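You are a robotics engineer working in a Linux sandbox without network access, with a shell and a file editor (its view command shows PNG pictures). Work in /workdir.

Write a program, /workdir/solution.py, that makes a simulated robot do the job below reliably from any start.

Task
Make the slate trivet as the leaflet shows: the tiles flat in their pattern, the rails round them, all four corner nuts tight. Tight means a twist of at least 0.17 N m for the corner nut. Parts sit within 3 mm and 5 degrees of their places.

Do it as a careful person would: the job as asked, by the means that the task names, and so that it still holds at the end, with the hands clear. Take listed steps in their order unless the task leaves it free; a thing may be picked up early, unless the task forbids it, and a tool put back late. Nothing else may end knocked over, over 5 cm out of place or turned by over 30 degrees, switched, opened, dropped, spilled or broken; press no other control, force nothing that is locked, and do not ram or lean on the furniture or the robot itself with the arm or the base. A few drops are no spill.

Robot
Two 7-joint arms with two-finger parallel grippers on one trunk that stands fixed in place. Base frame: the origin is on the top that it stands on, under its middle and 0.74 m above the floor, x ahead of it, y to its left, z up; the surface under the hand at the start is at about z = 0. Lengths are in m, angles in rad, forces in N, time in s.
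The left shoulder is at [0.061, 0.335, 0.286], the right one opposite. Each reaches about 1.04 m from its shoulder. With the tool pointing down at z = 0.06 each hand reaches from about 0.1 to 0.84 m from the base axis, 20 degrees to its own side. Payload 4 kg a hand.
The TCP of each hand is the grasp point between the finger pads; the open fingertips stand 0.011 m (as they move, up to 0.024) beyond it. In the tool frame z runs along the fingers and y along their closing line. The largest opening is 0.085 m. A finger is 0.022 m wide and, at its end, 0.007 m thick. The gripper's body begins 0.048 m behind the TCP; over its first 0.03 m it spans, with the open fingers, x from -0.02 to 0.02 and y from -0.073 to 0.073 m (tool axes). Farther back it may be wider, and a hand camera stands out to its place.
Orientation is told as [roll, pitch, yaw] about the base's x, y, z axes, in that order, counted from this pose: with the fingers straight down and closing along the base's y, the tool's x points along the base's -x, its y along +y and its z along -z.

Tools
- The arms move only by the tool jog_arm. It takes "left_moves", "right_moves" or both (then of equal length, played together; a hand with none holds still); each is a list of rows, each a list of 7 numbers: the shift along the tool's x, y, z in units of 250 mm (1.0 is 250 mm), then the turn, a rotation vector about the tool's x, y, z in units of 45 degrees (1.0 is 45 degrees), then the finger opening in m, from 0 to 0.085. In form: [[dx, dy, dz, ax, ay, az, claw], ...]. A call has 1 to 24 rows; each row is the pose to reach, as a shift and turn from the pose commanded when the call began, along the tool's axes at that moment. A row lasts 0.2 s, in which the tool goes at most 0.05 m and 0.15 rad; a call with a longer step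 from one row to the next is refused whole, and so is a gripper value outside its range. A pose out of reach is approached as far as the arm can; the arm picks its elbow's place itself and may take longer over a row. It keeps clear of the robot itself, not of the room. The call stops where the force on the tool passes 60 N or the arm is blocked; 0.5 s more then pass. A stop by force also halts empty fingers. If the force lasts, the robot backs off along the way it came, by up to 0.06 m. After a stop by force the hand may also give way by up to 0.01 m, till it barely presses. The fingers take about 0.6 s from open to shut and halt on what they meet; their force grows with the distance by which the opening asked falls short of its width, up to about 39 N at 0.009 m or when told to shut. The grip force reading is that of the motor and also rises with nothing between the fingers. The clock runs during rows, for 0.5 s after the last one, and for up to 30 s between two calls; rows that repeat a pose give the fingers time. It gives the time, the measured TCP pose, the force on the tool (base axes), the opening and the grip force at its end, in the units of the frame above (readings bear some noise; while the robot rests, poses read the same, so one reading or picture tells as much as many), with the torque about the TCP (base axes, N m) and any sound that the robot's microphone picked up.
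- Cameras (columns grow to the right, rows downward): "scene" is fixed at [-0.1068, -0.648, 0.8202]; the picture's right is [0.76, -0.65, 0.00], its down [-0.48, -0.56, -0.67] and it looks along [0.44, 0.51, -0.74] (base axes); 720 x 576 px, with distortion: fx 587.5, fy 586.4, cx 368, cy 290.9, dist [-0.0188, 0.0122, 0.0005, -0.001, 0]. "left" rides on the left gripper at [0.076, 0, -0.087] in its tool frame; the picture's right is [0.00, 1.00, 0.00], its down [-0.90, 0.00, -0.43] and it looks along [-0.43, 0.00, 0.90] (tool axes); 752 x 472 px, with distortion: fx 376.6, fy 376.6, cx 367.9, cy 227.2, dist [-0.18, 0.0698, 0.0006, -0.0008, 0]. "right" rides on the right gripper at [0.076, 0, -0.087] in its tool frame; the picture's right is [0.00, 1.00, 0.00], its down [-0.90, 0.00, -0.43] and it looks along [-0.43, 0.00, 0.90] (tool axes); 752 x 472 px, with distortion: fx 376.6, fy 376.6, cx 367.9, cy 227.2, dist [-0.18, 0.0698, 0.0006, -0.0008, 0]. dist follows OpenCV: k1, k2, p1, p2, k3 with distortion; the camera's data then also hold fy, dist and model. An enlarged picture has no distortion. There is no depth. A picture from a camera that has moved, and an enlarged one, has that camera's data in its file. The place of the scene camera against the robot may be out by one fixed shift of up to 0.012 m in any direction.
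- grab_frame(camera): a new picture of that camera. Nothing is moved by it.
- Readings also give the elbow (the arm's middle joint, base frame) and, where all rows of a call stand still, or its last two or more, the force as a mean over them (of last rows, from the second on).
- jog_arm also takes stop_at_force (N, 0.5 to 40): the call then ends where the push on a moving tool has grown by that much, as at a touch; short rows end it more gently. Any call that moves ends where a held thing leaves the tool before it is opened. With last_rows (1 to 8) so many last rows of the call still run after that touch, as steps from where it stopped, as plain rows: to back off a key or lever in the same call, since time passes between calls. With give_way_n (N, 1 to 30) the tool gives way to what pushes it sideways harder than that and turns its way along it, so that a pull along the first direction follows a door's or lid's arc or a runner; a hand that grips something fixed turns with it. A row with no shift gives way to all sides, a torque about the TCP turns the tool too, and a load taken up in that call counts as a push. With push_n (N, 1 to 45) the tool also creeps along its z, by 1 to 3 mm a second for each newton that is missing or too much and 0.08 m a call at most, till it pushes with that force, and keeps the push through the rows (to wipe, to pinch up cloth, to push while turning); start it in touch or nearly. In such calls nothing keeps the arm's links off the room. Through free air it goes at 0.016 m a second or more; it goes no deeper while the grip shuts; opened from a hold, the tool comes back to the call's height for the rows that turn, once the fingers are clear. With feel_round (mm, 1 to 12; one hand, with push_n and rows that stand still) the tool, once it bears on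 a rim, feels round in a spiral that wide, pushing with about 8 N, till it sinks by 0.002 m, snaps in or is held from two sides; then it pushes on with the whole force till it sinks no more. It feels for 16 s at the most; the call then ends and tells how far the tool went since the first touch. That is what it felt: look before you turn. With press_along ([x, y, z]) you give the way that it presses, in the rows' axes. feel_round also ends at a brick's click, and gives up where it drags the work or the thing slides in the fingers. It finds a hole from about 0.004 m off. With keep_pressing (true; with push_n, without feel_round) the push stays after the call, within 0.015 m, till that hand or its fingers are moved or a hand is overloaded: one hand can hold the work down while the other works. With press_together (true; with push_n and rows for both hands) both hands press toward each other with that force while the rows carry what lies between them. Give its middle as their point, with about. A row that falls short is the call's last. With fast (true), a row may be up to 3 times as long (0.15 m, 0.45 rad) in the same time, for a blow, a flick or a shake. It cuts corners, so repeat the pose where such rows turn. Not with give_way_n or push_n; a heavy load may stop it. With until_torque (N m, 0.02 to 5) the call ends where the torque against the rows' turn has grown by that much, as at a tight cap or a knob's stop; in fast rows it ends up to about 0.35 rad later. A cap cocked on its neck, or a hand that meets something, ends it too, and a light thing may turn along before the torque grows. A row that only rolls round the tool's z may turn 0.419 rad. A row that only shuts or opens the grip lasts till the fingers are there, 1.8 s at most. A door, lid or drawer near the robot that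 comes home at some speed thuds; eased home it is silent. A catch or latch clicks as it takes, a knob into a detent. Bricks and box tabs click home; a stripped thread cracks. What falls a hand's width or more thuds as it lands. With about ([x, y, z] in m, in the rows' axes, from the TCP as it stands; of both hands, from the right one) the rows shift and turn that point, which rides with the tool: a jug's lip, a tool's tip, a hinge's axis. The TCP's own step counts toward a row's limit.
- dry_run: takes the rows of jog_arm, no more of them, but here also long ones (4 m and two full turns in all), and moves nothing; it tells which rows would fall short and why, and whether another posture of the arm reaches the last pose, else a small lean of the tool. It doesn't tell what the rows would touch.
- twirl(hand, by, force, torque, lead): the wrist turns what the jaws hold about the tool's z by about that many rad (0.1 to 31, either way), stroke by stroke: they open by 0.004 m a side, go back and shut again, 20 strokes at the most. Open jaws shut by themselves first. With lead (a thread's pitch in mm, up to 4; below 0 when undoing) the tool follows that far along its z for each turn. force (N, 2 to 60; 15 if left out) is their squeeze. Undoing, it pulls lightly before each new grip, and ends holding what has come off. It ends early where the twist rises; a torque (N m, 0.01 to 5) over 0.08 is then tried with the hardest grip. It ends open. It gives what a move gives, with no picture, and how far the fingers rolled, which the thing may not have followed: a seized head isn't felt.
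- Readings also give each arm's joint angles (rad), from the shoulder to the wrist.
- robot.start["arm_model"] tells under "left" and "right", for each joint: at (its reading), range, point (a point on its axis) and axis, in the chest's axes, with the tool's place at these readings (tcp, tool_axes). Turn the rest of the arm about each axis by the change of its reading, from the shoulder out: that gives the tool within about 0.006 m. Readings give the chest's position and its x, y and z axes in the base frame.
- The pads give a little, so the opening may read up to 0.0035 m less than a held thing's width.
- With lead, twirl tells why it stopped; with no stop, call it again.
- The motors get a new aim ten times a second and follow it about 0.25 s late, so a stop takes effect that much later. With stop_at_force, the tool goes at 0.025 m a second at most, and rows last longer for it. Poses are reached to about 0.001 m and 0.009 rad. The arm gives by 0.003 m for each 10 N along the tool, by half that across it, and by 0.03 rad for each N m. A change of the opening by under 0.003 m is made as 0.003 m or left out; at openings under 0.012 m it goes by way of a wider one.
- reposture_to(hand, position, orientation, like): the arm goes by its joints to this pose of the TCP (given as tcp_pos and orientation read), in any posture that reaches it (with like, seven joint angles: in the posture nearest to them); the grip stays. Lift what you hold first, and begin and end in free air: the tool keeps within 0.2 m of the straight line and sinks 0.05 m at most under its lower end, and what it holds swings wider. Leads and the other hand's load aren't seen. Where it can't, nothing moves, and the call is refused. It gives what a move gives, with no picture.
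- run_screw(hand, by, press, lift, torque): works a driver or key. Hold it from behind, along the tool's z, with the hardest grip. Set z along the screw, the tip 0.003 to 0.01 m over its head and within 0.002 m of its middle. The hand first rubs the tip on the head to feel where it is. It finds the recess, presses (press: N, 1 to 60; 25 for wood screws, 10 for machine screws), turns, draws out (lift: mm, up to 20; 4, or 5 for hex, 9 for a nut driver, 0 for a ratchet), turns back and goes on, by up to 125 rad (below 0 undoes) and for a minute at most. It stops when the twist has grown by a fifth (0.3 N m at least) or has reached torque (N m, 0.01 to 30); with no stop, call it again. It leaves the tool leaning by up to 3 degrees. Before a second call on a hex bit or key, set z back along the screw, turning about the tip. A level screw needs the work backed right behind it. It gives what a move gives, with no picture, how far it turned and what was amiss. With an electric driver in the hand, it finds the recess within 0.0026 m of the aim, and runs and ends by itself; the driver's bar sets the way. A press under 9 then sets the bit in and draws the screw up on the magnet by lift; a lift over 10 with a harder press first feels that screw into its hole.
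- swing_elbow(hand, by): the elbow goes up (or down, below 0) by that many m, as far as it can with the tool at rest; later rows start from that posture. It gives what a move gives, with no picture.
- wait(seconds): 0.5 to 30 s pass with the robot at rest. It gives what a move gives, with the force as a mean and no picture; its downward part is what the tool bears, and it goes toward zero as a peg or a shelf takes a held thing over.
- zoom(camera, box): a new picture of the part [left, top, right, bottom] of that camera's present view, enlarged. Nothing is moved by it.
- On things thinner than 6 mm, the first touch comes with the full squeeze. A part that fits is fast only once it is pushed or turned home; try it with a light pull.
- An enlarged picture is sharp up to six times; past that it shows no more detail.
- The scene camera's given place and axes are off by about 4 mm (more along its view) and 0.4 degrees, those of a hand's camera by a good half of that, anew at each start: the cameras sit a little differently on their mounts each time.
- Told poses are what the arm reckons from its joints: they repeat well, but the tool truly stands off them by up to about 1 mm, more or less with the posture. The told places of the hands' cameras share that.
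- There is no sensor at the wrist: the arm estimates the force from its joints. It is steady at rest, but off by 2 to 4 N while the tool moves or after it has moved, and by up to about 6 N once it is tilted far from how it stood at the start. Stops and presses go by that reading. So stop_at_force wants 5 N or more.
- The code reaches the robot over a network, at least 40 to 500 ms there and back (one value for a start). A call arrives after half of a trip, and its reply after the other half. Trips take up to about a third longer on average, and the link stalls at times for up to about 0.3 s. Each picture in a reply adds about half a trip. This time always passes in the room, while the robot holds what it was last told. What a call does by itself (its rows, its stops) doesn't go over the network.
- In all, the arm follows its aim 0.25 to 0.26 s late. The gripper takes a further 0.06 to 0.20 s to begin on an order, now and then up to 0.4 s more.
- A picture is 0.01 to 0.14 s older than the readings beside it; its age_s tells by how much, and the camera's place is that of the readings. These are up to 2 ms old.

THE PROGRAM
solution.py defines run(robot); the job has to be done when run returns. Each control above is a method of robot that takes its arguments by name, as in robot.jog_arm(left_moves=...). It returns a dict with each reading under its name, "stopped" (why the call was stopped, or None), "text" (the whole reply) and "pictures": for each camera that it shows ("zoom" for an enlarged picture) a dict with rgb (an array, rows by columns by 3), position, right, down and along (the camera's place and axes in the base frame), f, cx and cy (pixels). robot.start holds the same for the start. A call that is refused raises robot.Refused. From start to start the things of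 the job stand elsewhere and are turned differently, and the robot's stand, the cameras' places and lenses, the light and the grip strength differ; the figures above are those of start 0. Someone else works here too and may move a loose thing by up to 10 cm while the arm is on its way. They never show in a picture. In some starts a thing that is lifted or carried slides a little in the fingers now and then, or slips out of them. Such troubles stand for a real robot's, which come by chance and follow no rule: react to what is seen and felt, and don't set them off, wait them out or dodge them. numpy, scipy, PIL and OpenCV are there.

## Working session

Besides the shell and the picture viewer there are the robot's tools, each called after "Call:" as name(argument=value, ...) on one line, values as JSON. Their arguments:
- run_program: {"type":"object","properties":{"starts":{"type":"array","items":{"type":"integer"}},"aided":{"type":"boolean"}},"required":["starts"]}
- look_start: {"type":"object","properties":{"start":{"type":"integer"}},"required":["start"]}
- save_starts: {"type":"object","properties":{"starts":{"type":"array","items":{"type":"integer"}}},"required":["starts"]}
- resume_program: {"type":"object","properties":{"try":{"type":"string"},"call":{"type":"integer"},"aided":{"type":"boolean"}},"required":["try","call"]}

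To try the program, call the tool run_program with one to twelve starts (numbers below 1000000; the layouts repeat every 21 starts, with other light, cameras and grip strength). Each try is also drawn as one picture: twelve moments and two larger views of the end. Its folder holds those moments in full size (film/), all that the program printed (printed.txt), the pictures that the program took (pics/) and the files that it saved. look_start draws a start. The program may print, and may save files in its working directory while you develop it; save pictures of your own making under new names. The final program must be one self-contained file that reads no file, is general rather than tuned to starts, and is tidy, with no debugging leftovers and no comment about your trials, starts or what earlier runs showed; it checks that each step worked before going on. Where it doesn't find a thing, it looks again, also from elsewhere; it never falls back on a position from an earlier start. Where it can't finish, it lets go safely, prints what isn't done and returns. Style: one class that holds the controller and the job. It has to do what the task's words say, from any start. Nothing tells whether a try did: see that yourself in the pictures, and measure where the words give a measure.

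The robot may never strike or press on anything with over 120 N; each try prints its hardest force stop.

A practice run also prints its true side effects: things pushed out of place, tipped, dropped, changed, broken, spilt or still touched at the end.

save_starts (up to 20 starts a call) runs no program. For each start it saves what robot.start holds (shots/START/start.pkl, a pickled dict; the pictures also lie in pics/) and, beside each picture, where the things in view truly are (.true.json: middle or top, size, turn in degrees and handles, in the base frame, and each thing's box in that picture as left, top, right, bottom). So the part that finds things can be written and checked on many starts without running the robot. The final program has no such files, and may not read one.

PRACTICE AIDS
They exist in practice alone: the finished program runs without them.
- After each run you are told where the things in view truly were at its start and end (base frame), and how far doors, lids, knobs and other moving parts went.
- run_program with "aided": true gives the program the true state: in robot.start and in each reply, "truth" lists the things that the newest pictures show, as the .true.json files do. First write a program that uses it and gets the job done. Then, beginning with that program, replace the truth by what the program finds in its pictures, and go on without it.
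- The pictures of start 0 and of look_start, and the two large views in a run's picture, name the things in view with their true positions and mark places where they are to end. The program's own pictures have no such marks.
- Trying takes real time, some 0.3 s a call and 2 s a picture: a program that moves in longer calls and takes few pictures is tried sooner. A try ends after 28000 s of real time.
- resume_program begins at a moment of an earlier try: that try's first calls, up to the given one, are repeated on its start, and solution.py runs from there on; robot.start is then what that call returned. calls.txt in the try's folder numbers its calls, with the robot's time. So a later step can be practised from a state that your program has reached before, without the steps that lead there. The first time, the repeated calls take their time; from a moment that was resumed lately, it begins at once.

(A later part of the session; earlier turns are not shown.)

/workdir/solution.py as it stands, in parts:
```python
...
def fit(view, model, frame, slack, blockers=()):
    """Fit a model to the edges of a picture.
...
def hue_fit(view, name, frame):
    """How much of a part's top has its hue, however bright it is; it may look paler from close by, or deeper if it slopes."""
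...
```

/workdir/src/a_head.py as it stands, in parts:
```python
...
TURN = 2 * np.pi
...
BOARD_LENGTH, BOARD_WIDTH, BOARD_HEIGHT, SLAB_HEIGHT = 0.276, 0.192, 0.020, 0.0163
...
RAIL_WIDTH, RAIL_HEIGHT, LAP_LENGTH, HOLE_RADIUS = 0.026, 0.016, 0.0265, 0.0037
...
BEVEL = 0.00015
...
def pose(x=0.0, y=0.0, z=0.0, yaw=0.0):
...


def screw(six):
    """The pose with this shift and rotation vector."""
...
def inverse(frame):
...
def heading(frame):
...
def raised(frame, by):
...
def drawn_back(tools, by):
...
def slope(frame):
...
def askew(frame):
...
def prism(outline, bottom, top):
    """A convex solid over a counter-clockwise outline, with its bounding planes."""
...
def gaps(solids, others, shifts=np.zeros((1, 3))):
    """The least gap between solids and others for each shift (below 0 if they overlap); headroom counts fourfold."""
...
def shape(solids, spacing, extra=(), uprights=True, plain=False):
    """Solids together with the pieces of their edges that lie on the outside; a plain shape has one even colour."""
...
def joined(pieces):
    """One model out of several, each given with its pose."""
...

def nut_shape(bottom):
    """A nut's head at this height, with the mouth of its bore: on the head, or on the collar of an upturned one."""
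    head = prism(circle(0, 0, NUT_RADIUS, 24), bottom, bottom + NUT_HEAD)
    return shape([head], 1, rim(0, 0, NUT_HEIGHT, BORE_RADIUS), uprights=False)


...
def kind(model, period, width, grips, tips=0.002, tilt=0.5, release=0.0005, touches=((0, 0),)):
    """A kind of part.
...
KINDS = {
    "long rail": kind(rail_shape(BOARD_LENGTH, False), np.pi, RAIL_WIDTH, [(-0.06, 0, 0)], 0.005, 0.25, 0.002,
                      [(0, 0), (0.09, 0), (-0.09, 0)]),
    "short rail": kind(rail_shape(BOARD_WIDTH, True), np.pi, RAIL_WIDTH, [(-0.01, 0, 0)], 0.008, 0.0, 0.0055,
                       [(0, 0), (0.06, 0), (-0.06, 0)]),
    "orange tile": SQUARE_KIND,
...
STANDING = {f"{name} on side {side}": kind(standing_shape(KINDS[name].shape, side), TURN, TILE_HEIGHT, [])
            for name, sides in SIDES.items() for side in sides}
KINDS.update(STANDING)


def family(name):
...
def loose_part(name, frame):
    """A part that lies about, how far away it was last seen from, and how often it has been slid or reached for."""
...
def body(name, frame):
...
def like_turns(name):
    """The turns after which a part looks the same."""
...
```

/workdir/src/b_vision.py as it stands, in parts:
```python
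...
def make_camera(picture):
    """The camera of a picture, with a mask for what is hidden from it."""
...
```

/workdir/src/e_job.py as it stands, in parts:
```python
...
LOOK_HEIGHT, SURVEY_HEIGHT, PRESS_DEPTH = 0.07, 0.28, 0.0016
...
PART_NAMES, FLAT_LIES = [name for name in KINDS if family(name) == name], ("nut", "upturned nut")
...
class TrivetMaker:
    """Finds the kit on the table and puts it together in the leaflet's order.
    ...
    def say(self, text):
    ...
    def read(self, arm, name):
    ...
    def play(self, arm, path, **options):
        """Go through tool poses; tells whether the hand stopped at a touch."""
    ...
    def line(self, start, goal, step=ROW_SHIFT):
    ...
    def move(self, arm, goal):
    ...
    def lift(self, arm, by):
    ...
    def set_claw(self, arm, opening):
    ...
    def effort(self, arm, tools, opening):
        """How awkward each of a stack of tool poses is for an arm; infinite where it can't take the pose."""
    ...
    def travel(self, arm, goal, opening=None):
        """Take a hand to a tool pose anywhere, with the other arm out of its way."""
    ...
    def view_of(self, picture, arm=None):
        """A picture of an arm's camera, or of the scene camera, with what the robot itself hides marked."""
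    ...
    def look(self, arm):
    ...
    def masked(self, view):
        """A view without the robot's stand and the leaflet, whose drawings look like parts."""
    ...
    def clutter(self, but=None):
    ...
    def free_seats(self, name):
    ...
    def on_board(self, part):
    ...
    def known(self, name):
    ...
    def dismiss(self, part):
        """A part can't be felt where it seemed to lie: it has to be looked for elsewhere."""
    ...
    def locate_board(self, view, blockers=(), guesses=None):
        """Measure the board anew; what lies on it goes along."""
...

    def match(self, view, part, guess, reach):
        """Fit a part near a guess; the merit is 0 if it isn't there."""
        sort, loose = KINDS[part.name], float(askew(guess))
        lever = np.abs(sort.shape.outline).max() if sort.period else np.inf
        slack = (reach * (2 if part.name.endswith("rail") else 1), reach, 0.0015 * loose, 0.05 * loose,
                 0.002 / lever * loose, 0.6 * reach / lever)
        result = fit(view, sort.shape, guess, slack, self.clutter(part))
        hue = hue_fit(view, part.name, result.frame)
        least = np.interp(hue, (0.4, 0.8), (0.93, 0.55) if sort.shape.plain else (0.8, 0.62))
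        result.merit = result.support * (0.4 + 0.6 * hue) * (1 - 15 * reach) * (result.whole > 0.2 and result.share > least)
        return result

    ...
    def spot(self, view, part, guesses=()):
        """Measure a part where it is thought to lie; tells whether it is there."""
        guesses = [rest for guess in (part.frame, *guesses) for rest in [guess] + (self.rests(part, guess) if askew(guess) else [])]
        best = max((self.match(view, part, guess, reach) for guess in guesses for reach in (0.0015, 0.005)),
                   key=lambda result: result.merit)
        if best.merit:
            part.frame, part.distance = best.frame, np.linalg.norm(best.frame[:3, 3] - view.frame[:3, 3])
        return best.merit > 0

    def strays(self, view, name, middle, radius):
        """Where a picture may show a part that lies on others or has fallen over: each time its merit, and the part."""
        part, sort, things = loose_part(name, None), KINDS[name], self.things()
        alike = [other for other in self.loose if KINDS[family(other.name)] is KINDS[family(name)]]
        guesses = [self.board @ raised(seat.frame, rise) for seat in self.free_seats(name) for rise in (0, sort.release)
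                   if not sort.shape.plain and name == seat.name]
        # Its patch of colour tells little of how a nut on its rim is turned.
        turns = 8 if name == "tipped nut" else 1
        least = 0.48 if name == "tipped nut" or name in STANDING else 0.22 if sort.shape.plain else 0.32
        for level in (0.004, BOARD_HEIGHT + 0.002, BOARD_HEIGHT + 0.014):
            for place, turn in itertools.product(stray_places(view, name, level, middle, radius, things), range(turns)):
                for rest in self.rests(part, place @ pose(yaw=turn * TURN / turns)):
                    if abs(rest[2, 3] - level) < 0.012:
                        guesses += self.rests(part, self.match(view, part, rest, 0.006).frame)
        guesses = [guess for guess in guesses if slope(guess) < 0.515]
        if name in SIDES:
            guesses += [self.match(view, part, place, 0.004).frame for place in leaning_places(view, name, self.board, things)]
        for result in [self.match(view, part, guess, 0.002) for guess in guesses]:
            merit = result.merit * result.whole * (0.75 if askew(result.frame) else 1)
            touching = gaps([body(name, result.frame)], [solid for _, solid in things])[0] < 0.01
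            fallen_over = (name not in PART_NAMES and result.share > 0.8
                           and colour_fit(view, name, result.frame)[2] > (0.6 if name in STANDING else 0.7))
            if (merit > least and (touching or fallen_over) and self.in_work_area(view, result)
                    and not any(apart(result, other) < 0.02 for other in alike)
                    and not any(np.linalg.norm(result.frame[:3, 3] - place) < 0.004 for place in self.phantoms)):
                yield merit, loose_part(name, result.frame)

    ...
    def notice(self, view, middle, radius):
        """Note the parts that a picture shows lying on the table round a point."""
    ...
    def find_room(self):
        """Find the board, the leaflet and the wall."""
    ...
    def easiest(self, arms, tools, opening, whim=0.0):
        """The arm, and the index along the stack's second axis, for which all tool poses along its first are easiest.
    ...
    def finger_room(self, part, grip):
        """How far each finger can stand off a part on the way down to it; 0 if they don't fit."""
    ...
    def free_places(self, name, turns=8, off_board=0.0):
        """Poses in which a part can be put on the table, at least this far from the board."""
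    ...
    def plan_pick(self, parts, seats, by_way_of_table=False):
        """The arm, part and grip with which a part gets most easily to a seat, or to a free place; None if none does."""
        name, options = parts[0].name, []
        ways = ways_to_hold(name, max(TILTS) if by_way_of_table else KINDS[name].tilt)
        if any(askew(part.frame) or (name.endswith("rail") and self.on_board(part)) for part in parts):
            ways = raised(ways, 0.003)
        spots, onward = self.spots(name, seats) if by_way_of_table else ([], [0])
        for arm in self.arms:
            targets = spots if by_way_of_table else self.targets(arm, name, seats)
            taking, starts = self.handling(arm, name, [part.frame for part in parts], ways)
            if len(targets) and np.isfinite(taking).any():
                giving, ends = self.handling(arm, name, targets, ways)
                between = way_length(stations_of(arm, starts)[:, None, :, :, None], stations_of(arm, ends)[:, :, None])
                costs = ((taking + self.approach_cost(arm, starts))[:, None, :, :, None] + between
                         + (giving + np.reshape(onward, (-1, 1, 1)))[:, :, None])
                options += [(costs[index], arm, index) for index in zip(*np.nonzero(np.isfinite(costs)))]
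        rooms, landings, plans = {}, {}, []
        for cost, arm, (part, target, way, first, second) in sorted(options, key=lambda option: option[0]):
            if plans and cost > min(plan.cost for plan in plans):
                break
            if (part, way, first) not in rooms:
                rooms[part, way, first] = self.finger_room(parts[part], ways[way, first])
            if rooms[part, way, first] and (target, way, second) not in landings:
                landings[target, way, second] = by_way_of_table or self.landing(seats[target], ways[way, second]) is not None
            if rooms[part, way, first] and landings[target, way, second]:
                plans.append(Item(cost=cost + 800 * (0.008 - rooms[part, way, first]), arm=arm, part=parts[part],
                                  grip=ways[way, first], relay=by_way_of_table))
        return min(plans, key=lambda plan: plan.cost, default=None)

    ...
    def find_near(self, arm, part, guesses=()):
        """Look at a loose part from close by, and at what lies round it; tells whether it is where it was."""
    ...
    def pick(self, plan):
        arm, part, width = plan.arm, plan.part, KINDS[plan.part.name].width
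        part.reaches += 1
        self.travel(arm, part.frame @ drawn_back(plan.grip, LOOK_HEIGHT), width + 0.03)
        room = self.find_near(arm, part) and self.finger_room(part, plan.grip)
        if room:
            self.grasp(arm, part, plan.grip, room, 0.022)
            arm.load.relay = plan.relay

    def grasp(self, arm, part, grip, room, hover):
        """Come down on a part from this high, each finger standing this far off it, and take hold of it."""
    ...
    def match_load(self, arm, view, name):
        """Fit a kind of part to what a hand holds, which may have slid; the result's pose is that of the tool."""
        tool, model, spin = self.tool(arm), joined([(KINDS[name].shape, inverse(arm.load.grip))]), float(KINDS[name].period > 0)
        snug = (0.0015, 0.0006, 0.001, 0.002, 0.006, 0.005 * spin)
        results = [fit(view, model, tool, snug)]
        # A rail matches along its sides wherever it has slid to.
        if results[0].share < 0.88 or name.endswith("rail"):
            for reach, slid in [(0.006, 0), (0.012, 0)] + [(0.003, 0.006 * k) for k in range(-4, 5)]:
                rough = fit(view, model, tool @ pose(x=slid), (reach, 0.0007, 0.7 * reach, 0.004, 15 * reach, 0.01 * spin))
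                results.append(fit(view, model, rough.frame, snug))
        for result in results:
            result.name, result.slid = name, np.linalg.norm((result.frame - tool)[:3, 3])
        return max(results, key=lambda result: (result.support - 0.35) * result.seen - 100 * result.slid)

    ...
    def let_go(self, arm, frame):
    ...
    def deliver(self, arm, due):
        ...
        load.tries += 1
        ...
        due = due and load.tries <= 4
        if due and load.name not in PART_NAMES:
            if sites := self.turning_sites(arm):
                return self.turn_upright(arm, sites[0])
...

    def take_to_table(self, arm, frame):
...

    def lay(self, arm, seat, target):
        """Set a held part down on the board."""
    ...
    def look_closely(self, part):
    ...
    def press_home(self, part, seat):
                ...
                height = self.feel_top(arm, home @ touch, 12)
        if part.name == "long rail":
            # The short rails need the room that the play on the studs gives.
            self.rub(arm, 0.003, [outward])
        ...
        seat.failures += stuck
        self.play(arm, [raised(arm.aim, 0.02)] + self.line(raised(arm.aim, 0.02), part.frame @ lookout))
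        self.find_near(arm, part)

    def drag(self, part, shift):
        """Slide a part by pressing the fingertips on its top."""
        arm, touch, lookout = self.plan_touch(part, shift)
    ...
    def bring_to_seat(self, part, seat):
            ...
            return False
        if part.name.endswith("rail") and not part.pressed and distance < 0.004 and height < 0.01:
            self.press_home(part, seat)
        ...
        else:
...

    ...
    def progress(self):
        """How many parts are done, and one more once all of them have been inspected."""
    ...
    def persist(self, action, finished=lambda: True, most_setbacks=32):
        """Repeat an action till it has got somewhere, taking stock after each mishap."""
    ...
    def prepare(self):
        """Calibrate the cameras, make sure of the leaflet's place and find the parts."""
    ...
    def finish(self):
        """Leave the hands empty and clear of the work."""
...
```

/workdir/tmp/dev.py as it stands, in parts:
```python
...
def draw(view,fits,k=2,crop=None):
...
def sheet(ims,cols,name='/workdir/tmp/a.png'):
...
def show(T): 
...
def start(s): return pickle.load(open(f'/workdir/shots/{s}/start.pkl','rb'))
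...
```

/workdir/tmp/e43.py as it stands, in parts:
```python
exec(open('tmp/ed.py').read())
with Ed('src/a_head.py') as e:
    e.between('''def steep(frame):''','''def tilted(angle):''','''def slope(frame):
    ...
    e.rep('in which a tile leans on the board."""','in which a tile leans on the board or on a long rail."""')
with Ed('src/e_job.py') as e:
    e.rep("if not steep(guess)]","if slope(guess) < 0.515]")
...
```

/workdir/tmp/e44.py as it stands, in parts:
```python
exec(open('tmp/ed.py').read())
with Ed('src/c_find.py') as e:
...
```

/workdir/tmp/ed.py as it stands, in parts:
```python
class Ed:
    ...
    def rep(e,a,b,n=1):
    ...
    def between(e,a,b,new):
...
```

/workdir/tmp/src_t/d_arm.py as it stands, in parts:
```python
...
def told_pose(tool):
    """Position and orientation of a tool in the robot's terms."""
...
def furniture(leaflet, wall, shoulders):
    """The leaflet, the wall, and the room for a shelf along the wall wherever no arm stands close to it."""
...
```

```bash
cd /workdir && export OMP_NUM_THREADS=1 OPENBLAS_NUM_THREADS=1 && cat > tmp/e45.py <<'P'
exec(open('tmp/ed.py').read())
with Ed('src/a_head.py') as e:
    e.rep('''def nut_shape(bottom):''','''def rolled_rail_shape(rail):
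    """A rail that lies on a side, its top toward y."""
    model = joined([(rail, screw([0, -RAIL_HEIGHT / 2, RAIL_WIDTH / 2, -np.pi / 2, 0, 0]))])
    model.outline, model.top = rail.outline * (1, RAIL_HEIGHT / RAIL_WIDTH), RAIL_WIDTH
    model.body, model.solids = prism(model.outline, 0, RAIL_WIDTH), [prism(model.outline, 0, BEVEL)] + model.solids
    return model


def nut_shape(bottom):''')
    e.rep('''KINDS.update(STANDING)
''','''# A rail that has fallen may lie on a side. Set down in this pose from where it is to lie, it settles on its bottom.
RAILS = ("long rail", "short rail")
ROLLED = {f"{name} on its side": kind(rolled_rail_shape(KINDS[name].shape), TURN, RAIL_HEIGHT, [(0, 0, 0), (0, 0, np.pi)],
                                      0.015, 0.25, touches=KINDS[name].touches) for name in RAILS}
HALF_ROLLED = screw([0, RAIL_WIDTH / 2, 0, 0.75, 0, 0]) @ pose(y=RAIL_HEIGHT / 2)
KINDS.update(STANDING | ROLLED)
''')
with Ed('src/e_job.py') as e:
    e.rep('''    def match(self, view, part, guess, reach):
        """Fit a part near a guess; the merit is 0 if it isn't there."""
        sort, loose = KINDS[part.name], float(askew(guess))
        lever = np.abs(sort.shape.outline).max() if sort.period else np.inf
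        slack = (reach * (2 if part.name.endswith("rail") else 1), reach, 0.0015 * loose, 0.05 * loose,
                 0.002 / lever * loose, 0.6 * reach / lever)
        result = fit(view, sort.shape, guess, slack, self.clutter(part))
        hue = hue_fit(view, part.name, result.frame)
''','''    def match(self, view, part, guess, reach, lie=None):
        """Fit a part near a guess, as it is thought to lie or in another way; the merit is 0 if it isn't there."""
        name = lie or part.name
        sort, loose = KINDS[name], float(askew(guess))
        lever = np.abs(sort.shape.outline).max() if sort.period else np.inf
        slack = (reach * (2 if family(name) in RAILS else 1), reach, 0.0015 * loose, 0.05 * loose,
                 0.002 / lever * loose, 0.6 * reach / lever)
        result = fit(view, sort.shape, guess, slack, self.clutter(part))
        result.name, hue = name, hue_fit(view, name, result.frame)
''')
    e.rep('''        best = max((self.match(view, part, guess, reach) for guess in guesses for reach in (0.0015, 0.005)),
                   key=lambda result: result.merit)
        if best.merit:
            part.frame, part.distance = best.frame, np.linalg.norm(best.frame[:3, 3] - view.frame[:3, 3])
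        return best.merit > 0
''','''        results = [self.match(view, part, guess, reach) for guess in guesses for reach in (0.0015, 0.005)]
        if part.name in ROLLED or (part.name in RAILS and not self.on_board(part)):
            rail, rolled = (lie for lie in KINDS if family(lie) == family(part.name))
            results += [self.match(view, part, part.frame @ pose(yaw=turn), 0.005, lie)
                        for lie, turn in ((rail, 0), (rolled, 0), (rolled, np.pi))]
        best = max(results, key=lambda result: result.merit)
        if best.merit:
            part.name, part.frame, part.distance = best.name, best.frame, np.linalg.norm((best.frame - view.frame)[:3, 3])
        return best.merit > 0
''')
    e.rep('''        turns = 8 if name == "tipped nut" else 1
''','''        turns = 8 if name == "tipped nut" else 2 if name in ROLLED else 1
''')
    e.rep('''        # Its patch of colour tells little of how a nut on its rim is turned.
''','''        # Its patch of colour tells little of how a nut on its rim or a rail on its side is turned.
''')
    e.rep('''        room = self.find_near(arm, part) and self.finger_room(part, plan.grip)
        if room:
            self.grasp(arm, part, plan.grip, room, 0.022)
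            arm.load.relay = plan.relay
''','''        room = self.find_near(arm, part) and part.name == name and self.finger_room(part, plan.grip)
        if not room:
            return
        self.grasp(arm, part, plan.grip, room, 0.022)
        arm.load.relay = plan.relay
        # The fingers can't feel where along its length they hold a rail.
        if name in RAILS and part.reaches < 3:
            held = self.match_load(arm, self.look(arm), name)
            if held.share < 0.6 or held.slid > 0.012:
                self.let_go(arm, part.frame).reaches = part.reaches
                raise RuntimeError(f"the {name} doesn't lie in the fingers as it should")
''')
    e.rep('''        arm, part, width = plan.arm, plan.part, KINDS[plan.part.name].width
        part.reaches += 1
        self.travel(arm, part.frame @ drawn_back(plan.grip, LOOK_HEIGHT), width + 0.03)
''','''        arm, part, name = plan.arm, plan.part, plan.part.name
        part.reaches += 1
        self.travel(arm, part.frame @ drawn_back(plan.grip, LOOK_HEIGHT), KINDS[name].width + 0.03)
''')
    e.rep('''        if due and load.name not in PART_NAMES:
''','''        if due and load.name in ROLLED:
            return self.roll_upright(arm)
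        if due and load.name not in PART_NAMES:
''')
    e.rep('''    def lay(self, arm, seat, target):''','''    def roll_upright(self, arm):
        """Set a rail that is held on its side down on its edge, leaning so far that it settles on its bottom."""
        rail, grip = family(arm.load.name), HALF_ROLLED @ arm.load.grip
        sites = self.free_places(rail, 40, 0.08)
        site = sites[self.easiest([arm], sites @ np.array([[grip], [raised(grip, LOOK_HEIGHT)]]), RAIL_WIDTH)[1]]
        self.take_to_table(arm, site @ HALF_ROLLED)
        part = self.let_go(arm, site)
        part.name = rail
        self.move(arm, drawn_back(arm.aim, 0.05))
        self.look_closely(part)

    def lay(self, arm, seat, target):''')
    e.rep('''        if part.name == "long rail":
            # The short rails''','''        if height < -0.003:
            self.dismiss(part)
            raise RuntimeError(f"no {part.name} is felt on the studs")
        if part.name == "long rail":
            # The short rails''')
    e.rep('''        self.play(arm, [raised(arm.aim, 0.02)] + self.line(raised(arm.aim, 0.02), part.frame @ lookout))
        self.find_near(arm, part)
''','''        self.play(arm, [raised(arm.aim, 0.02)] + self.line(raised(arm.aim, 0.02), part.frame @ lookout))
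        view = self.look(arm)
        self.locate_board(view, [body(part.name, part.frame)])
        self.spot(view, part)
''')
    e.rep('''            ways = raised(ways, 0.003)
''','''            ways = raised(ways, 0.003)
''')
    e.rep('''name.endswith("rail") and self.on_board(part)''','''name in RAILS and self.on_board(part)''')
    e.rep('''results[0].share < 0.88 or name.endswith("rail")''','''results[0].share < 0.88 or name in RAILS''')
    e.rep('''if part.name.endswith("rail") and not part.pressed''','''if part.name in RAILS and not part.pressed''')
P
python tmp/e45.py && ./build.sh && cp tmp/solution_044.py solution.py && grep -n "def screw" -A8 src/a_head.py; grep -n "def camera_and_tool" -A8 src/d_arm.py; grep -n "def make_arm" -A25 src/d_arm.py; ls shots | tr '\n' ' '; sed -n 1,40p tmp/t14.py
```

```text
2510 solution.py
47:def screw(six):
48-    """The pose with this shift and rotation vector."""
49-    out = np.eye(4)
50-    out[:3, :3] = Rotation.from_rotvec(six[3:]).as_matrix()
51-    out[:3, 3] = six[:3]
52-    return out
53-
54-
55-def unscrew(frame):
44:def camera_and_tool(arm, told):
45-    """Where a hand's camera and tool are by the camera's told pose, which is steadier than the readings."""
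46-    shift, turn = arm.offsets[3:].T
47-    frame = stacked(Rotation.from_rotvec(-turn).as_matrix() @ told[:3, :3], told[:3, 3] - shift)
48-    return frame @ arm.mount, frame @ inverse(arm.camera.frame @ screw(arm.offsets[:3].T.ravel()))
49-
50-
51-def kinematics(arm, angles):
52-    """For stacks of joint angles: a point on each joint's axis, the axes, and the tool's pose."""
21:def make_arm(hand, start):
22-    """An arm's joints, its state, and its camera in tool axes."""
23-    model, chest = start["arm_model"][hand], np.array(start["chest position"], float)
24-    axes, points, tool = unit(np.array(model["axis"])), np.array(model["point"]), pose(*model["tcp"])
25-    tool[:3, :3] = Rotation.from_matrix(np.transpose(model["tool_axes"])).as_matrix()
26-    camera, aim = make_camera(start["pictures"][hand]), tool_pose(start, hand)
27-    camera.frame = inverse(aim) @ camera.frame
28-    block_fingers(camera, np.eye(4), WIDE_OPEN)
29-    arm = Item(hand=hand, chest=chest, axes=axes, points=points, zero=np.array(model["at"]), tool=tool,
30-               limits=np.transpose(model["range"]) + JOINT_MARGINS * [[1], [-1]], sign=np.sign(axes[0, 2]),
31-               shoulder=chest + (*points[0, :2], points[1, 2]), aim=aim, claw=WIDE_OPEN, load=None, mishaps=[],
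32-               camera=camera, mount=np.eye(4), tint=None, pairs=[], offsets=None)
33-    compare_camera(arm, aim, aim @ camera.frame)
34-    return arm
35-
36-
37-def compare_camera(arm, tool, told):
38-    """Fit how the told poses of a hand's camera and tool differ: by an offset in camera axes and one in base axes."""
39-    arm.pairs.append(np.c_[told[:3, :3], np.diag([1, 1, 0]), shortfall(tool @ arm.camera.frame, told).reshape(2, 3).T])
40-    rates, differences = np.hsplit(np.vstack(arm.pairs), [6])
41-    arm.offsets = np.linalg.solve(rates.T @ rates + 0.03 * np.eye(6), rates.T @ differences)
42-
43-
44-def camera_and_tool(arm, told):
45-    """Where a hand's camera and tool are by the camera's told pose, which is steadier than the readings."""
46-    shift, turn = arm.offsets[3:].T
0 1 10 11 12 13 14 15 16 17 18 19 2 21 22 26 28 3 36 39 4 5 6 7 8 9 exec(open('/workdir/tmp/rp.py').read())
for run,c0,name in (('36_54',57,'long rail'),('36_54',238,'beige tile'),('36_54',328,'black tile'),('36_54',340,'black tile'),('36_54',436,'grey tile'),('36_57',290,'black tile'),('36_57',496,'nut'),('36_69',99,'orange tile'),('36_74',256,'beige tile'),('36_51',248,'beige tile'),('36_51',262,'beige tile')):
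    R=replies(run)
    cs=sorted(int(os.path.basename(p)[:-4]) for p in glob.glob(rundir(run)+'/state/*.pkl'))
    j=state(run,min(c for c in cs if c>c0));j.lost=None
    grabs=[c for c in R if c>c0 and R[c][0]=='grab_frame']
    def getview(c):
        k,a,d=R[c];h=a['camera'];j.readings.update(d);return j.view_of(withpics(d)['pictures'][h],j.arms[h=='right']),j.arms[h=='right']
    for n,c in enumerate(grabs[:4]):
        view,arm=getview(c)
        if j.tool(arm)[2,3]<0.18: print('  (no survey view)');break
        middle=view.frame[:2,3]+0.12*view.frame[:2,2];j.notice(view,middle,0.34)
        how='notice'
        if len(j.known(name))<j.wanted(name):
            def lc(part):
                v,a=getview(grabs[n+1]);j.look=lambda arm:v;print('   close look',part.name,show(part.frame),'from',show(j.tool(a)));return j.find_near(a,part)
            j.look_closely=lc;j.find_stray(view,name,middle,0.2);how='stray'
        FITS.clear()
        if len(j.known(name))>=j.wanted(name): print(run,c0,name,'found at view',n,how,j.known(name)[-1].name,show(j.known(name)[-1].frame));break
    else: print(run,c0,name,'not found',j.phantoms)
```

Call:
save_starts(starts=[137,135,140])

```text
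shots/137: start.pkl, pics/000_scene.true.json, pics/000_right.true.json, pics/000_left.true.json
shots/135: start.pkl, pics/000_scene.true.json, pics/000_right.true.json, pics/000_left.true.json
shots/140: start.pkl, pics/000_scene.true.json, pics/000_right.true.json, pics/000_left.true.json
```

```bash
cd /workdir && export OMP_NUM_THREADS=1 OPENBLAS_NUM_THREADS=1 && cat > tmp/t20.py <<'P'
exec(open('/workdir/tmp/rp.py').read())
class Fake:
    class Refused(Exception): pass
def job(s):
    r=Fake();r.start=start(s);j=TrivetMaker(r);j.find_room();return j
def getview(j,run,n,opening):
    f=glob.glob(f'/workdir/runs/{run}/pics/{n:03d}_*.png')[0];p=json.load(open(f[:-3]+'json'));p['rgb']=np.array(Image.open(f).convert('RGB'))
    h=f[:-4].split('_')[-1];arm=j.arms[h=='right'];tool=make_camera(p).frame@inverse(arm.camera.frame)
    j.readings.update(zip((f"{h}_tcp_pos",f"{h}_orientation"),told_pose(tool)));j.readings[h+'_opening']=opening
    j.balls=lambda a:np.array([[0,0,5,0.01]])
    return j.view_of(p,arm),arm
if __name__=='__main__' and sys.argv[0].endswith('t20.py'):
    j=job(137);print(show(j.board))
    for s in j.seats:
        if s.name not in('short rail','nut'): s.laid=s.frame
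    run='044_start137'
    for n,op in ((453,.085),(465,.085),(467,.085),(469,.085),(471,.085),(494,.085)):
        v,arm=getview(j,run,n,op)
        try: j.locate_board(v)
        except RuntimeError as e: print(e)
        t=time.time();m=v.frame[:2,3]+0.12*v.frame[:2,2];j.loose=[]
        j.notice(v,m,0.34);print(n,'noticed',[(p.name,show(p.frame)) for p in j.known('short rail')])
        for lie in ('short rail','short rail on its side'):
            for merit,p in sorted(j.strays(j.masked(v),lie,m,0.2),key=lambda x:-x[0])[:4]: print('   ',lie,'%.2f'%merit,show(p.frame),'hue %.2f'%hue_fit(v,lie,p.frame))
        print('   t',time.time()-t)
    ims=[]
    for n in (473,477,485,492):
        v,arm=getview(j,run,n,.014);j.loose=[];j.locate_board(v)
        part=loose_part('short rail',None)
        seat=min(j.free_seats('short rail'),key=lambda s:np.linalg.norm((j.board@s.frame)[:2,3]-(.547,-.227)))
        for lie,fr in (('short rail',j.board@seat.frame),('short rail',pose(.547,-.227,0,np.radians(48))),('short rail on its side',pose(.547,-.227,0,np.radians(48))),('short rail on its side',pose(.547,-.227,0,np.radians(228)))):
            r=j.match(v,part,fr,0.005,lie);print(n,lie,show(r.frame),'merit %.2f share %.2f sup %.2f whole %.2f hue %.2f'%(r.merit,r.share,r.support,r.whole,hue_fit(v,lie,r.frame)))
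        ims.append(draw(v,[r],1))
    sheet(ims,2)
P
python tmp/t20.py
```

```text
[435.8 -131.3 20.0 | 0.00 0.00 137.45]
453 noticed []
   t 4.857204437255859
465 noticed []
    short rail on its side 0.75 [549.3 -227.4 -0.0 | 0.00 0.00 47.45] hue 1.00
    short rail on its side 0.48 [558.9 -216.9 -0.0 | -0.00 -0.00 -132.56] hue 1.00
   t 3.197279453277588
467 noticed []
   t 4.4967381954193115
469 noticed []
    short rail on its side 0.80 [548.7 -228.5 0.0 | 0.00 -0.00 47.49] hue 1.00
    short rail on its side 0.57 [549.2 -227.8 0.0 | -0.00 0.00 -132.52] hue 1.00
   t 3.082669734954834
471 noticed [('short rail', '[319.2 -0.5 0.0 | 0.00 0.00 44.93]')]
    short rail 0.40 [530.3 -218.4 22.1 | -0.26 -0.04 47.25] hue 0.82
    short rail on its side 0.68 [550.0 -229.0 0.0 | -0.00 0.00 47.42] hue 0.92
    short rail on its side 0.42 [563.9 -213.8 -0.0 | 0.00 0.00 -132.55] hue 0.92
   t 3.142984628677368
494 noticed []
   t 4.656476974487305
473 short rail [531.7 -214.5 23.5 | -0.41 -0.01 47.06] merit 0.39 share 0.84 sup 0.45 whole 0.72 hue 0.91
473 short rail [541.8 -227.9 0.0 | 0.00 -0.00 47.42] merit 0.47 share 0.76 sup 0.62 whole 0.47 hue 0.70
473 short rail on its side [549.1 -227.4 -0.0 | -0.00 -0.00 47.52] merit 0.60 share 0.94 sup 0.68 whole 0.89 hue 0.92
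473 short rail on its side [548.5 -228.0 -0.0 | 0.00 -0.00 -132.51] merit 0.60 share 0.93 sup 0.69 whole 0.89 hue 0.92
477 short rail [525.2 -220.9 21.9 | -0.19 -0.16 46.99] merit 0.44 share 0.85 sup 0.47 whole 0.61 hue 1.00
477 short rail [542.9 -228.2 0.0 | 0.00 0.00 47.42] merit 0.55 share 0.84 sup 0.68 whole 0.37 hue 0.80
477 short rail on its side [549.5 -227.8 0.0 | 0.00 -0.00 47.41] merit 0.58 share 0.92 sup 0.65 whole 0.79 hue 0.95
477 short rail on its side [549.1 -228.3 0.0 | 0.00 -0.00 -132.59] merit 0.58 share 0.91 sup 0.67 whole 0.80 hue 0.91
485 short rail [527.4 -220.9 20.9 | 0.05 0.20 47.20] merit 0.50 share 0.90 sup 0.58 whole 0.55 hue 0.88
485 short rail [545.3 -226.4 0.0 | -0.00 0.00 47.45] merit 0.55 share 0.79 sup 0.63 whole 0.40 hue 0.90
485 short rail on its side [549.5 -227.7 0.0 | -0.00 0.00 47.35] merit 0.60 share 0.91 sup 0.67 whole 0.76 hue 0.95
485 short rail on its side [552.5 -224.5 0.0 | -0.00 0.00 -132.68] merit 0.52 share 0.89 sup 0.59 whole 0.79 hue 0.90
492 short rail [527.1 -220.6 20.6 | 0.02 0.23 47.34] merit 0.52 share 0.82 sup 0.60 whole 0.52 hue 0.89
492 short rail [546.7 -224.2 -0.0 | -0.00 -0.00 47.40] merit 0.49 share 0.74 sup 0.58 whole 0.42 hue 0.86
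492 short rail on its side [548.6 -228.2 0.0 | -0.00 -0.00 47.33] merit 0.60 share 0.96 sup 0.67 whole 0.76 hue 0.95
492 short rail on its side [548.7 -228.1 0.0 | 0.00 0.00 -132.67] merit 0.59 share 0.91 sup 0.66 whole 0.79 hue 0.95
```

```bash
cd /workdir && export OMP_NUM_THREADS=1 OPENBLAS_NUM_THREADS=1 && cat > tmp/e46.py <<'P'
exec(open('tmp/ed.py').read())
with Ed('src/a_head.py') as e:
    e.between('''ROLLED = {f"{name} on its side"''','''HALF_ROLLED =''','''ROLLED = {f"{name} on its side": kind(rolled_rail_shape(KINDS[name].shape), TURN, RAIL_HEIGHT, [(x, 0, 0), (-x, 0, np.pi)],
                                      0.015, 0.25, touches=KINDS[name].touches) for name in RAILS for x, _, _ in KINDS[name].grips}
''')
with Ed('src/e_job.py') as e:
    e.rep('''        best = max(results, key=lambda result: result.merit)
        if best.merit:
            part.name,''','''        best = max(results, key=lambda result: result.merit)
        if best.merit:
            part.name,''')
P
python tmp/e46.py; sed -n '/^RAILS/,/^KINDS.update/p' src/a_head.py
cat > tmp/devroll.py <<'P'
exec(open('/workdir/tmp/devrun.py').read().split("def run(robot)")[0])


class Roll(Dev):
    armed, rounds = True, 0

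    def match(self, view, part, guess, reach, lie=None):
        r = super().match(view, part, guess, reach, lie)
        if lie:
            print(f"      {lie} yaw {np.degrees(heading(r.frame)):.0f} merit {r.merit:.2f} share {r.share:.2f} whole {r.whole:.2f} seen {r.seen}")
        return r

    def match_load(self, arm, view, name):
        r = super().match_load(arm, view, name)
        print(f"      load {name} share {r.share:.2f} slid {1000 * r.slid:.1f}")
        return r

    def deliver(self, arm, due):
        name = arm.load.name
        if name not in RAILS or not self.armed:
            return super().deliver(arm, due)
        half = np.abs(KINDS[name].shape.outline).max()
        if self.rounds % 2 == 0:
            sites = self.free_places(name, 60, 0.05)
        else:
            sites = self.board @ np.array([pose(yaw=t) @ p for t in (0, np.pi) for s in np.arange(-0.03, 0.031, 0.01) for p in (
                pose(BOARD_LENGTH / 2 + 0.024, s, -BOARD_HEIGHT, -np.pi / 2), pose(s, BOARD_WIDTH / 2 + 0.024, -BOARD_HEIGHT))])
            sites = np.array([s for s in sites if gaps([body(name, s)], self.clutter() + self.furniture[:2])[0] > 0.003] or list(self.free_places(name, 60, 0.05)))
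        ways = like_turns(name) @ arm.load.grip
        for high in (0.01, 0.02, 0.03, 0.04, 0.05):
            frames = sites @ screw([0, 0, high, -1.3, 0, 0]) @ pose(y=-RAIL_WIDTH / 2)
            tools = (frames[:, None] @ ways).reshape(-1, 4, 4)
            costs = self.effort(arm, np.stack([tools, raised(tools, 0.06)]), 0.04).max(0)
            if costs.min() < 60:
                break
        else:
            self.say("no site")
            self.rounds += 1
            raise RuntimeError("no site")
        k = costs.argmin()
        self.say(f"DROP from {high} cost {costs[k]:.0f}")
        arm.load.grip = ways[k % len(ways)]
        self.travel(arm, raised(tools[k], 0.06))
        self.move(arm, tools[k])
        arm.load = None
        self.set_claw(arm, RAIL_WIDTH + 0.006)
        self.move(arm, drawn_back(arm.aim, 0.04))
        self.lift(arm, 0.06)
        self.lost, self.armed = Item(name=name, frame=sites[k // len(ways)]), False
        self.rounds += 1
        self.say("PLACED " + self.describe(self.lost))
        raise RuntimeError("dropped")

    def describe(self, part):
        return f"{part.name} {part.frame[:3, 3].round(3)} yaw {np.degrees(heading(part.frame)):.0f} lean {np.degrees(slope(part.frame)):.0f}"

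    def known(self, name):
        parts = super().known(name)
        if not self.armed and self.site is not None:
            parts = [p for p in parts if all(np.linalg.norm(p.frame[:2, 3] - o) > 0.012 for o in self.site)]
        return parts

    def wanted(self, name):
        return super().wanted(name) if self.armed or self.site is None else min(1, super().wanted(name))

    def pick(self, plan):
        self.say("pick " + self.describe(plan.part))
        if self.armed:
            self.site = [p.frame[:2, 3] for p in self.loose if p is not plan.part]
        return super().pick(plan)

    def drag(self, part, shift):
        self.say(f"drag {self.describe(part)} by {shift.round(3)}")
        return super().drag(part, shift)

    def roll_upright(self, arm):
        self.say("ROLL")
        return super().roll_upright(arm)

    def advance(self):
        self.steps_taken += 1
        if self.steps_taken > 16:
            self.setbacks = 99
            raise RuntimeError("too many steps")
        return super().advance()

    def work(self):
        self.site = None
        self.find_room()
        self.prepare()
        for seat in self.seats:
            seat.done = seat.name not in RAILS
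        self.rounds = int(self.readings["clock"]) % 2
        for _ in range(4):
            self.steps_taken, reached, self.armed, self.site = 0, self.progress(), True, None
            try:
                self.persist(self.advance, lambda: self.progress() > reached, 7)
            except RuntimeError as e:
                self.say(f"FAILED {e}")
                break
        self.finish()
        self.say("END")


def run(robot):
    Roll(robot).work()
P
./build.sh tmp/devroll.py
```

```text
RAILS = ("long rail", "short rail")
ROLLED = {f"{name} on its side": kind(rolled_rail_shape(KINDS[name].shape), TURN, RAIL_HEIGHT, [(x, 0, 0), (-x, 0, np.pi)],
                                      0.015, 0.25, touches=KINDS[name].touches) for name in RAILS for x, _, _ in KINDS[name].grips}
HALF_ROLLED = screw([0, RAIL_WIDTH / 2, 0, 0.75, 0, 0]) @ pose(y=RAIL_HEIGHT / 2)
KINDS.update(STANDING | ROLLED)
2618 solution.py
```

Call:
run_program(starts=[136,137])

```text
start 136: the program ran to its end; ended at 435 s after 250 calls; force stops 0; side effects: none; picture: runs/047_start136/film.png
truly, at the start (base frame, m): trivet board middle [0.412, 0.011, 0.025], turned -92.0 degrees; long rail middle [0.186, 0.025, 0.008], turned -101.0 degrees; short rail middle [0.462, 0.196, 0.008], turned 5.0 degrees; long rail middle [0.281, -0.011, 0.008], turned -89.0 degrees; short rail middle [0.473, -0.171, 0.008], turned -7.0 degrees; orange square tile middle [0.265, -0.198, 0.006], turned 13.0 degrees; green square tile middle [0.295, -0.412, 0.006], turned -147.0 degrees; green square tile middle [0.364, 0.278, 0.006], turned -42.0 degrees; beige corner tile middle [0.452, 0.293, 0.006], turned -89.0 degrees; beige corner tile middle [0.173, -0.291, 0.006], turned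 -118.0 degrees; beige corner tile middle [0.46, -0.275, 0.006], turned -97.0 degrees; beige corner tile middle [0.487, 0.432, 0.006], turned 49.0 degrees; black end tile middle [0.312, -0.31, 0.006], turned 115.0 degrees; grey end tile middle [0.17, 0.384, 0.006], turned 140.0 degrees; grey end tile middle [0.614, 0.277, 0.006], turned -163.0 degrees; black end tile middle [0.568, -0.311, 0.006], turned -1.0 degrees
truly, at the end (base frame, m): trivet board middle [0.412, 0.01, 0.025], turned -92.0 degrees; long rail middle [0.329, 0.012, 0.028], turned -92.0 degrees; short rail middle [0.462, 0.196, 0.008], turned 5.0 degrees; long rail middle [0.496, 0.007, 0.028], turned 88.0 degrees; short rail middle [0.409, -0.115, 0.036], turned 179.0 degrees; orange square tile middle [0.249, 0.487, 0.006], turned 42.0 degrees; orange square tile middle [0.265, -0.198, 0.006], turned 13.0 degrees; green square tile middle [0.295, -0.412, 0.006], turned -147.0 degrees; green square tile middle [0.364, 0.278, 0.006], turned -42.0 degrees; beige corner tile middle [0.452, 0.293, 0.006], turned -89.0 degrees; beige corner tile middle [0.173, -0.291, 0.006], turned -118.0 degrees; beige corner tile middle [0.46, -0.275, 0.006], turned -97.0 degrees; beige corner tile middle [0.487, 0.432, 0.006], turned 49.0 degrees; black end tile middle [0.312, -0.31, 0.006], turned 115.0 degrees; grey end tile middle [0.17, 0.384, 0.006], turned 140.0 degrees; grey end tile middle [0.614, 0.277, 0.006], turned -163.0 degrees
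its side yaw -129 merit 0.00 share 0.54 whole 1.00 seen 83
      long rail on its side yaw 51 merit 0.00 share 0.59 whole 1.00 seen 82
  229.6 s  [104] pick long rail [ 0.092 -0.044 -0.   ] yaw -129 lean 0
      long rail yaw -129 merit 0.56 share 0.89 whole 1.00 seen 99
      long rail on its side yaw -129 merit 0.00 share 0.56 whole 1.00 seen 81
      long rail on its side yaw 51 merit 0.00 share 0.58 whole 1.00 seen 74
      load long rail share 0.85 slid 7.0
      load long rail share 0.68 slid 1.5
  267.9 s  [129] long rail laid, 1.2 mm and 0.2 degrees off
  269.3 s  [131] pick short rail [ 0.473 -0.171  0.   ] yaw 173 lean 0
      short rail yaw 174 merit 0.56 share 0.98 whole 1.00 seen 84
      short rail on its side yaw 174 merit 0.00 share 0.53 whole 1.00 seen 58
      short rail on its side yaw -7 merit 0.00 share 0.48 whole 0.97 seen 60
      load short rail share 0.99 slid 0.5
  278.8 s  [138] no site
  278.8 s  [138] no site
  283.2 s  [141] DROP from 0.05 cost 13
  294.9 s  [147] PLACED short rail [0.208 0.223 0.   ] yaw -179 lean 0
  294.9 s  [147] dropped
  300.9 s  [150] pick short rail [0.215 0.237 0.   ] yaw 2 lean 0
      short rail yaw 2 merit 0.70 share 1.00 whole 1.00 seen 84
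      short rail on its side yaw 2 merit 0.00 share 0.53 whole 1.00 seen 62
      short rail on its side yaw -178 merit 0.00 share 0.54 whole 1.00 seen 57
      load short rail share 1.00 slid 0.5
      short rail yaw 144 merit 0.62 share 1.00 whole 0.94 seen 79
      short rail on its side yaw 144 merit 0.00 share 0.53 whole 0.95 seen 55
      short rail on its side yaw -36 merit 0.00 share 0.48 whole 0.87 seen 54
  318.8 s  [163] pick short rail [ 0.192  0.06  -0.   ] yaw 144 lean 0
      short rail yaw 144 merit 0.63 share 1.00 whole 1.00 seen 84
      short rail on its side yaw 144 merit 0.00 share 0.58 whole 0.98 seen 57
      short rail on its side yaw -36 merit 0.00 share 0.49 whole 0.98 seen 61
      load short rail share 1.00 slid 0.6
      load short rail share 0.97 slid 0.5
  356.5 s  [193] pick short rail [ 0.41  -0.116  0.028] yaw -2 lean 0
      load short rail share 0.92 slid 0.4
      load short rail share 0.97 slid 0.4
  414.4 s  [226] pick short rail [ 0.407 -0.116  0.027] yaw -2 lean 0
      load short rail share 0.90 slid 0.7
  420.2 s  [232] the end tiles may be in the short rail's way
      load short rail share 1.00 slid 0.7
  432.3 s  [248] too many steps
  432.3 s  [248] FAILED too much has gone wrong with this step
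  434.6 s  [250] END

start 137: the program ran to its end; ended at 584 s after 294 calls; force stops 0; side effects: none; picture: runs/047_start137/film.png
truly, at the start (base frame, m): trivet board middle [0.436, -0.131, 0.025], turned -42.0 degrees; long rail middle [0.244, -0.32, 0.008], turned -46.0 degrees; short rail middle [0.316, 0.0, 0.008], turned 45.0 degrees; long rail middle [0.346, -0.241, 0.008], turned -47.0 degrees; short rail middle [0.583, -0.261, 0.008], turned 35.0 degrees; orange square tile middle [0.008, -0.111, 0.006], turned -10.0 degrees; orange square tile middle [0.569, -0.456, 0.006], turned 170.0 degrees; green square tile middle [0.466, -0.466, 0.006], turned -59.0 degrees; green square tile middle [0.138, 0.185, 0.006], turned -101.0 degrees; beige corner tile middle [0.26, 0.088, 0.006], turned -69.0 degrees; beige corner tile middle [0.659, -0.566, 0.006], turned 87.0 degrees; beige corner tile middle [0.649, -0.34, 0.006], turned 31.0 degrees; beige corner tile middle [0.297, 0.317, 0.006], turned -16.0 degrees; black end tile middle [0.435, -0.568, 0.006], turned 129.0 degrees; grey end tile middle [0.151, -0.049, 0.006], turned 43.0 degrees; grey end tile middle [0.43, 0.245, 0.006], turned -118.0 degrees
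truly, at the end (base frame, m): trivet board middle [0.438, -0.127, 0.025], turned -44.0 degrees; long rail middle [0.496, -0.067, 0.028], turned -44.0 degrees; short rail middle [0.316, 0.0, 0.008], turned 45.0 degrees; long rail middle [0.381, -0.187, 0.028], turned -44.0 degrees; short rail middle [0.529, -0.214, 0.033], turned 46.0 degrees; orange square tile middle [0.008, -0.111, 0.006], turned -10.0 degrees; orange square tile middle [0.569, -0.456, 0.006], turned 170.0 degrees; green square tile middle [0.466, -0.466, 0.006], turned -59.0 degrees; green square tile middle [0.138, 0.185, 0.006], turned -101.0 degrees; beige corner tile middle [0.26, 0.088, 0.006], turned -69.0 degrees; beige corner tile middle [0.649, -0.34, 0.006], turned 31.0 degrees; beige corner tile middle [0.297, 0.318, 0.006], turned -16.0 degrees; black end tile middle [0.435, -0.568, 0.006], turned 129.0 degrees; grey end tile middle [0.151, -0.049, 0.006], turned 43.0 degrees; grey end tile middle [0.43, 0.245, 0.006], turned -118.0 degrees; black end tile middle [0.929, -0.26, 0.006], turned 148.0 degrees
re 0.83 whole 0.65 seen 70
      long rail on its side yaw 134 merit 0.46 share 0.73 whole 0.73 seen 67
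      long rail on its side yaw -46 merit 0.52 share 0.82 whole 0.70 seen 60
  371.1 s  [141] pick long rail [ 0.352 -0.242 -0.   ] yaw 134 lean 0
      long rail yaw 134 merit 0.67 share 0.97 whole 1.00 seen 105
      long rail on its side yaw 134 merit 0.41 share 0.63 whole 1.00 seen 81
      long rail on its side yaw -46 merit 0.00 share 0.58 whole 1.00 seen 86
      load long rail share 0.98 slid 2.2
      load long rail share 0.96 slid 4.9
  396.6 s  [164] long rail laid, 1.4 mm and 0.2 degrees off
  399.6 s  [166] pick short rail [ 0.583 -0.264  0.   ] yaw 36 lean 0
      short rail yaw 36 merit 0.62 share 1.00 whole 1.00 seen 84
      short rail on its side yaw 36 merit 0.34 share 0.62 whole 1.00 seen 58
      short rail on its side yaw -144 merit 0.00 share 0.58 whole 1.00 seen 62
      load short rail share 0.98 slid 1.6
  407.3 s  [172] DROP from 0.05 cost 13
  417.2 s  [177] PLACED short rail [ 0.244 -0.385  0.   ] yaw -153 lean 0
  417.2 s  [177] dropped
  421.9 s  [180] pick short rail [ 0.236 -0.369  0.   ] yaw 20 lean 0
      short rail yaw 19 merit 0.70 share 0.99 whole 1.00 seen 84
      short rail on its side yaw 19 merit 0.44 share 0.72 whole 1.00 seen 57
      short rail on its side yaw -161 merit 0.48 share 0.67 whole 1.00 seen 57
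      load short rail share 0.97 slid 1.6
      short rail yaw 33 merit 0.62 share 0.95 whole 0.89 seen 75
      short rail on its side yaw 33 merit 0.34 share 0.68 whole 0.86 seen 50
      short rail on its side yaw -147 merit 0.00 share 0.56 whole 0.86 seen 50
  440.1 s  [193] pick short rail [ 0.341 -0.365  0.   ] yaw 33 lean 0
      short rail yaw 33 merit 0.62 share 0.96 whole 1.00 seen 84
      short rail on its side yaw 33 merit 0.00 share 0.59 whole 1.00 seen 58
      short rail on its side yaw -147 merit 0.00 share 0.59 whole 1.00 seen 58
      load short rail share 1.00 slid 1.6
      load short rail share 0.92 slid 1.6
  482.4 s  [226] pick short rail [ 0.529 -0.215  0.025] yaw 47 lean 0
      load short rail share 0.91 slid 4.0
      load short rail share 0.92 slid 7.2
  522.9 s  [257] pick short rail [ 0.529 -0.215  0.026] yaw 46 lean 0
      load short rail share 0.85 slid 2.8
  528.3 s  [263] the end tiles may be in the short rail's way
      load short rail share 0.92 slid 4.1
  581.7 s  [292] too many steps
  581.7 s  [292] FAILED too much has gone wrong with this step
  584.0 s  [294] END
```

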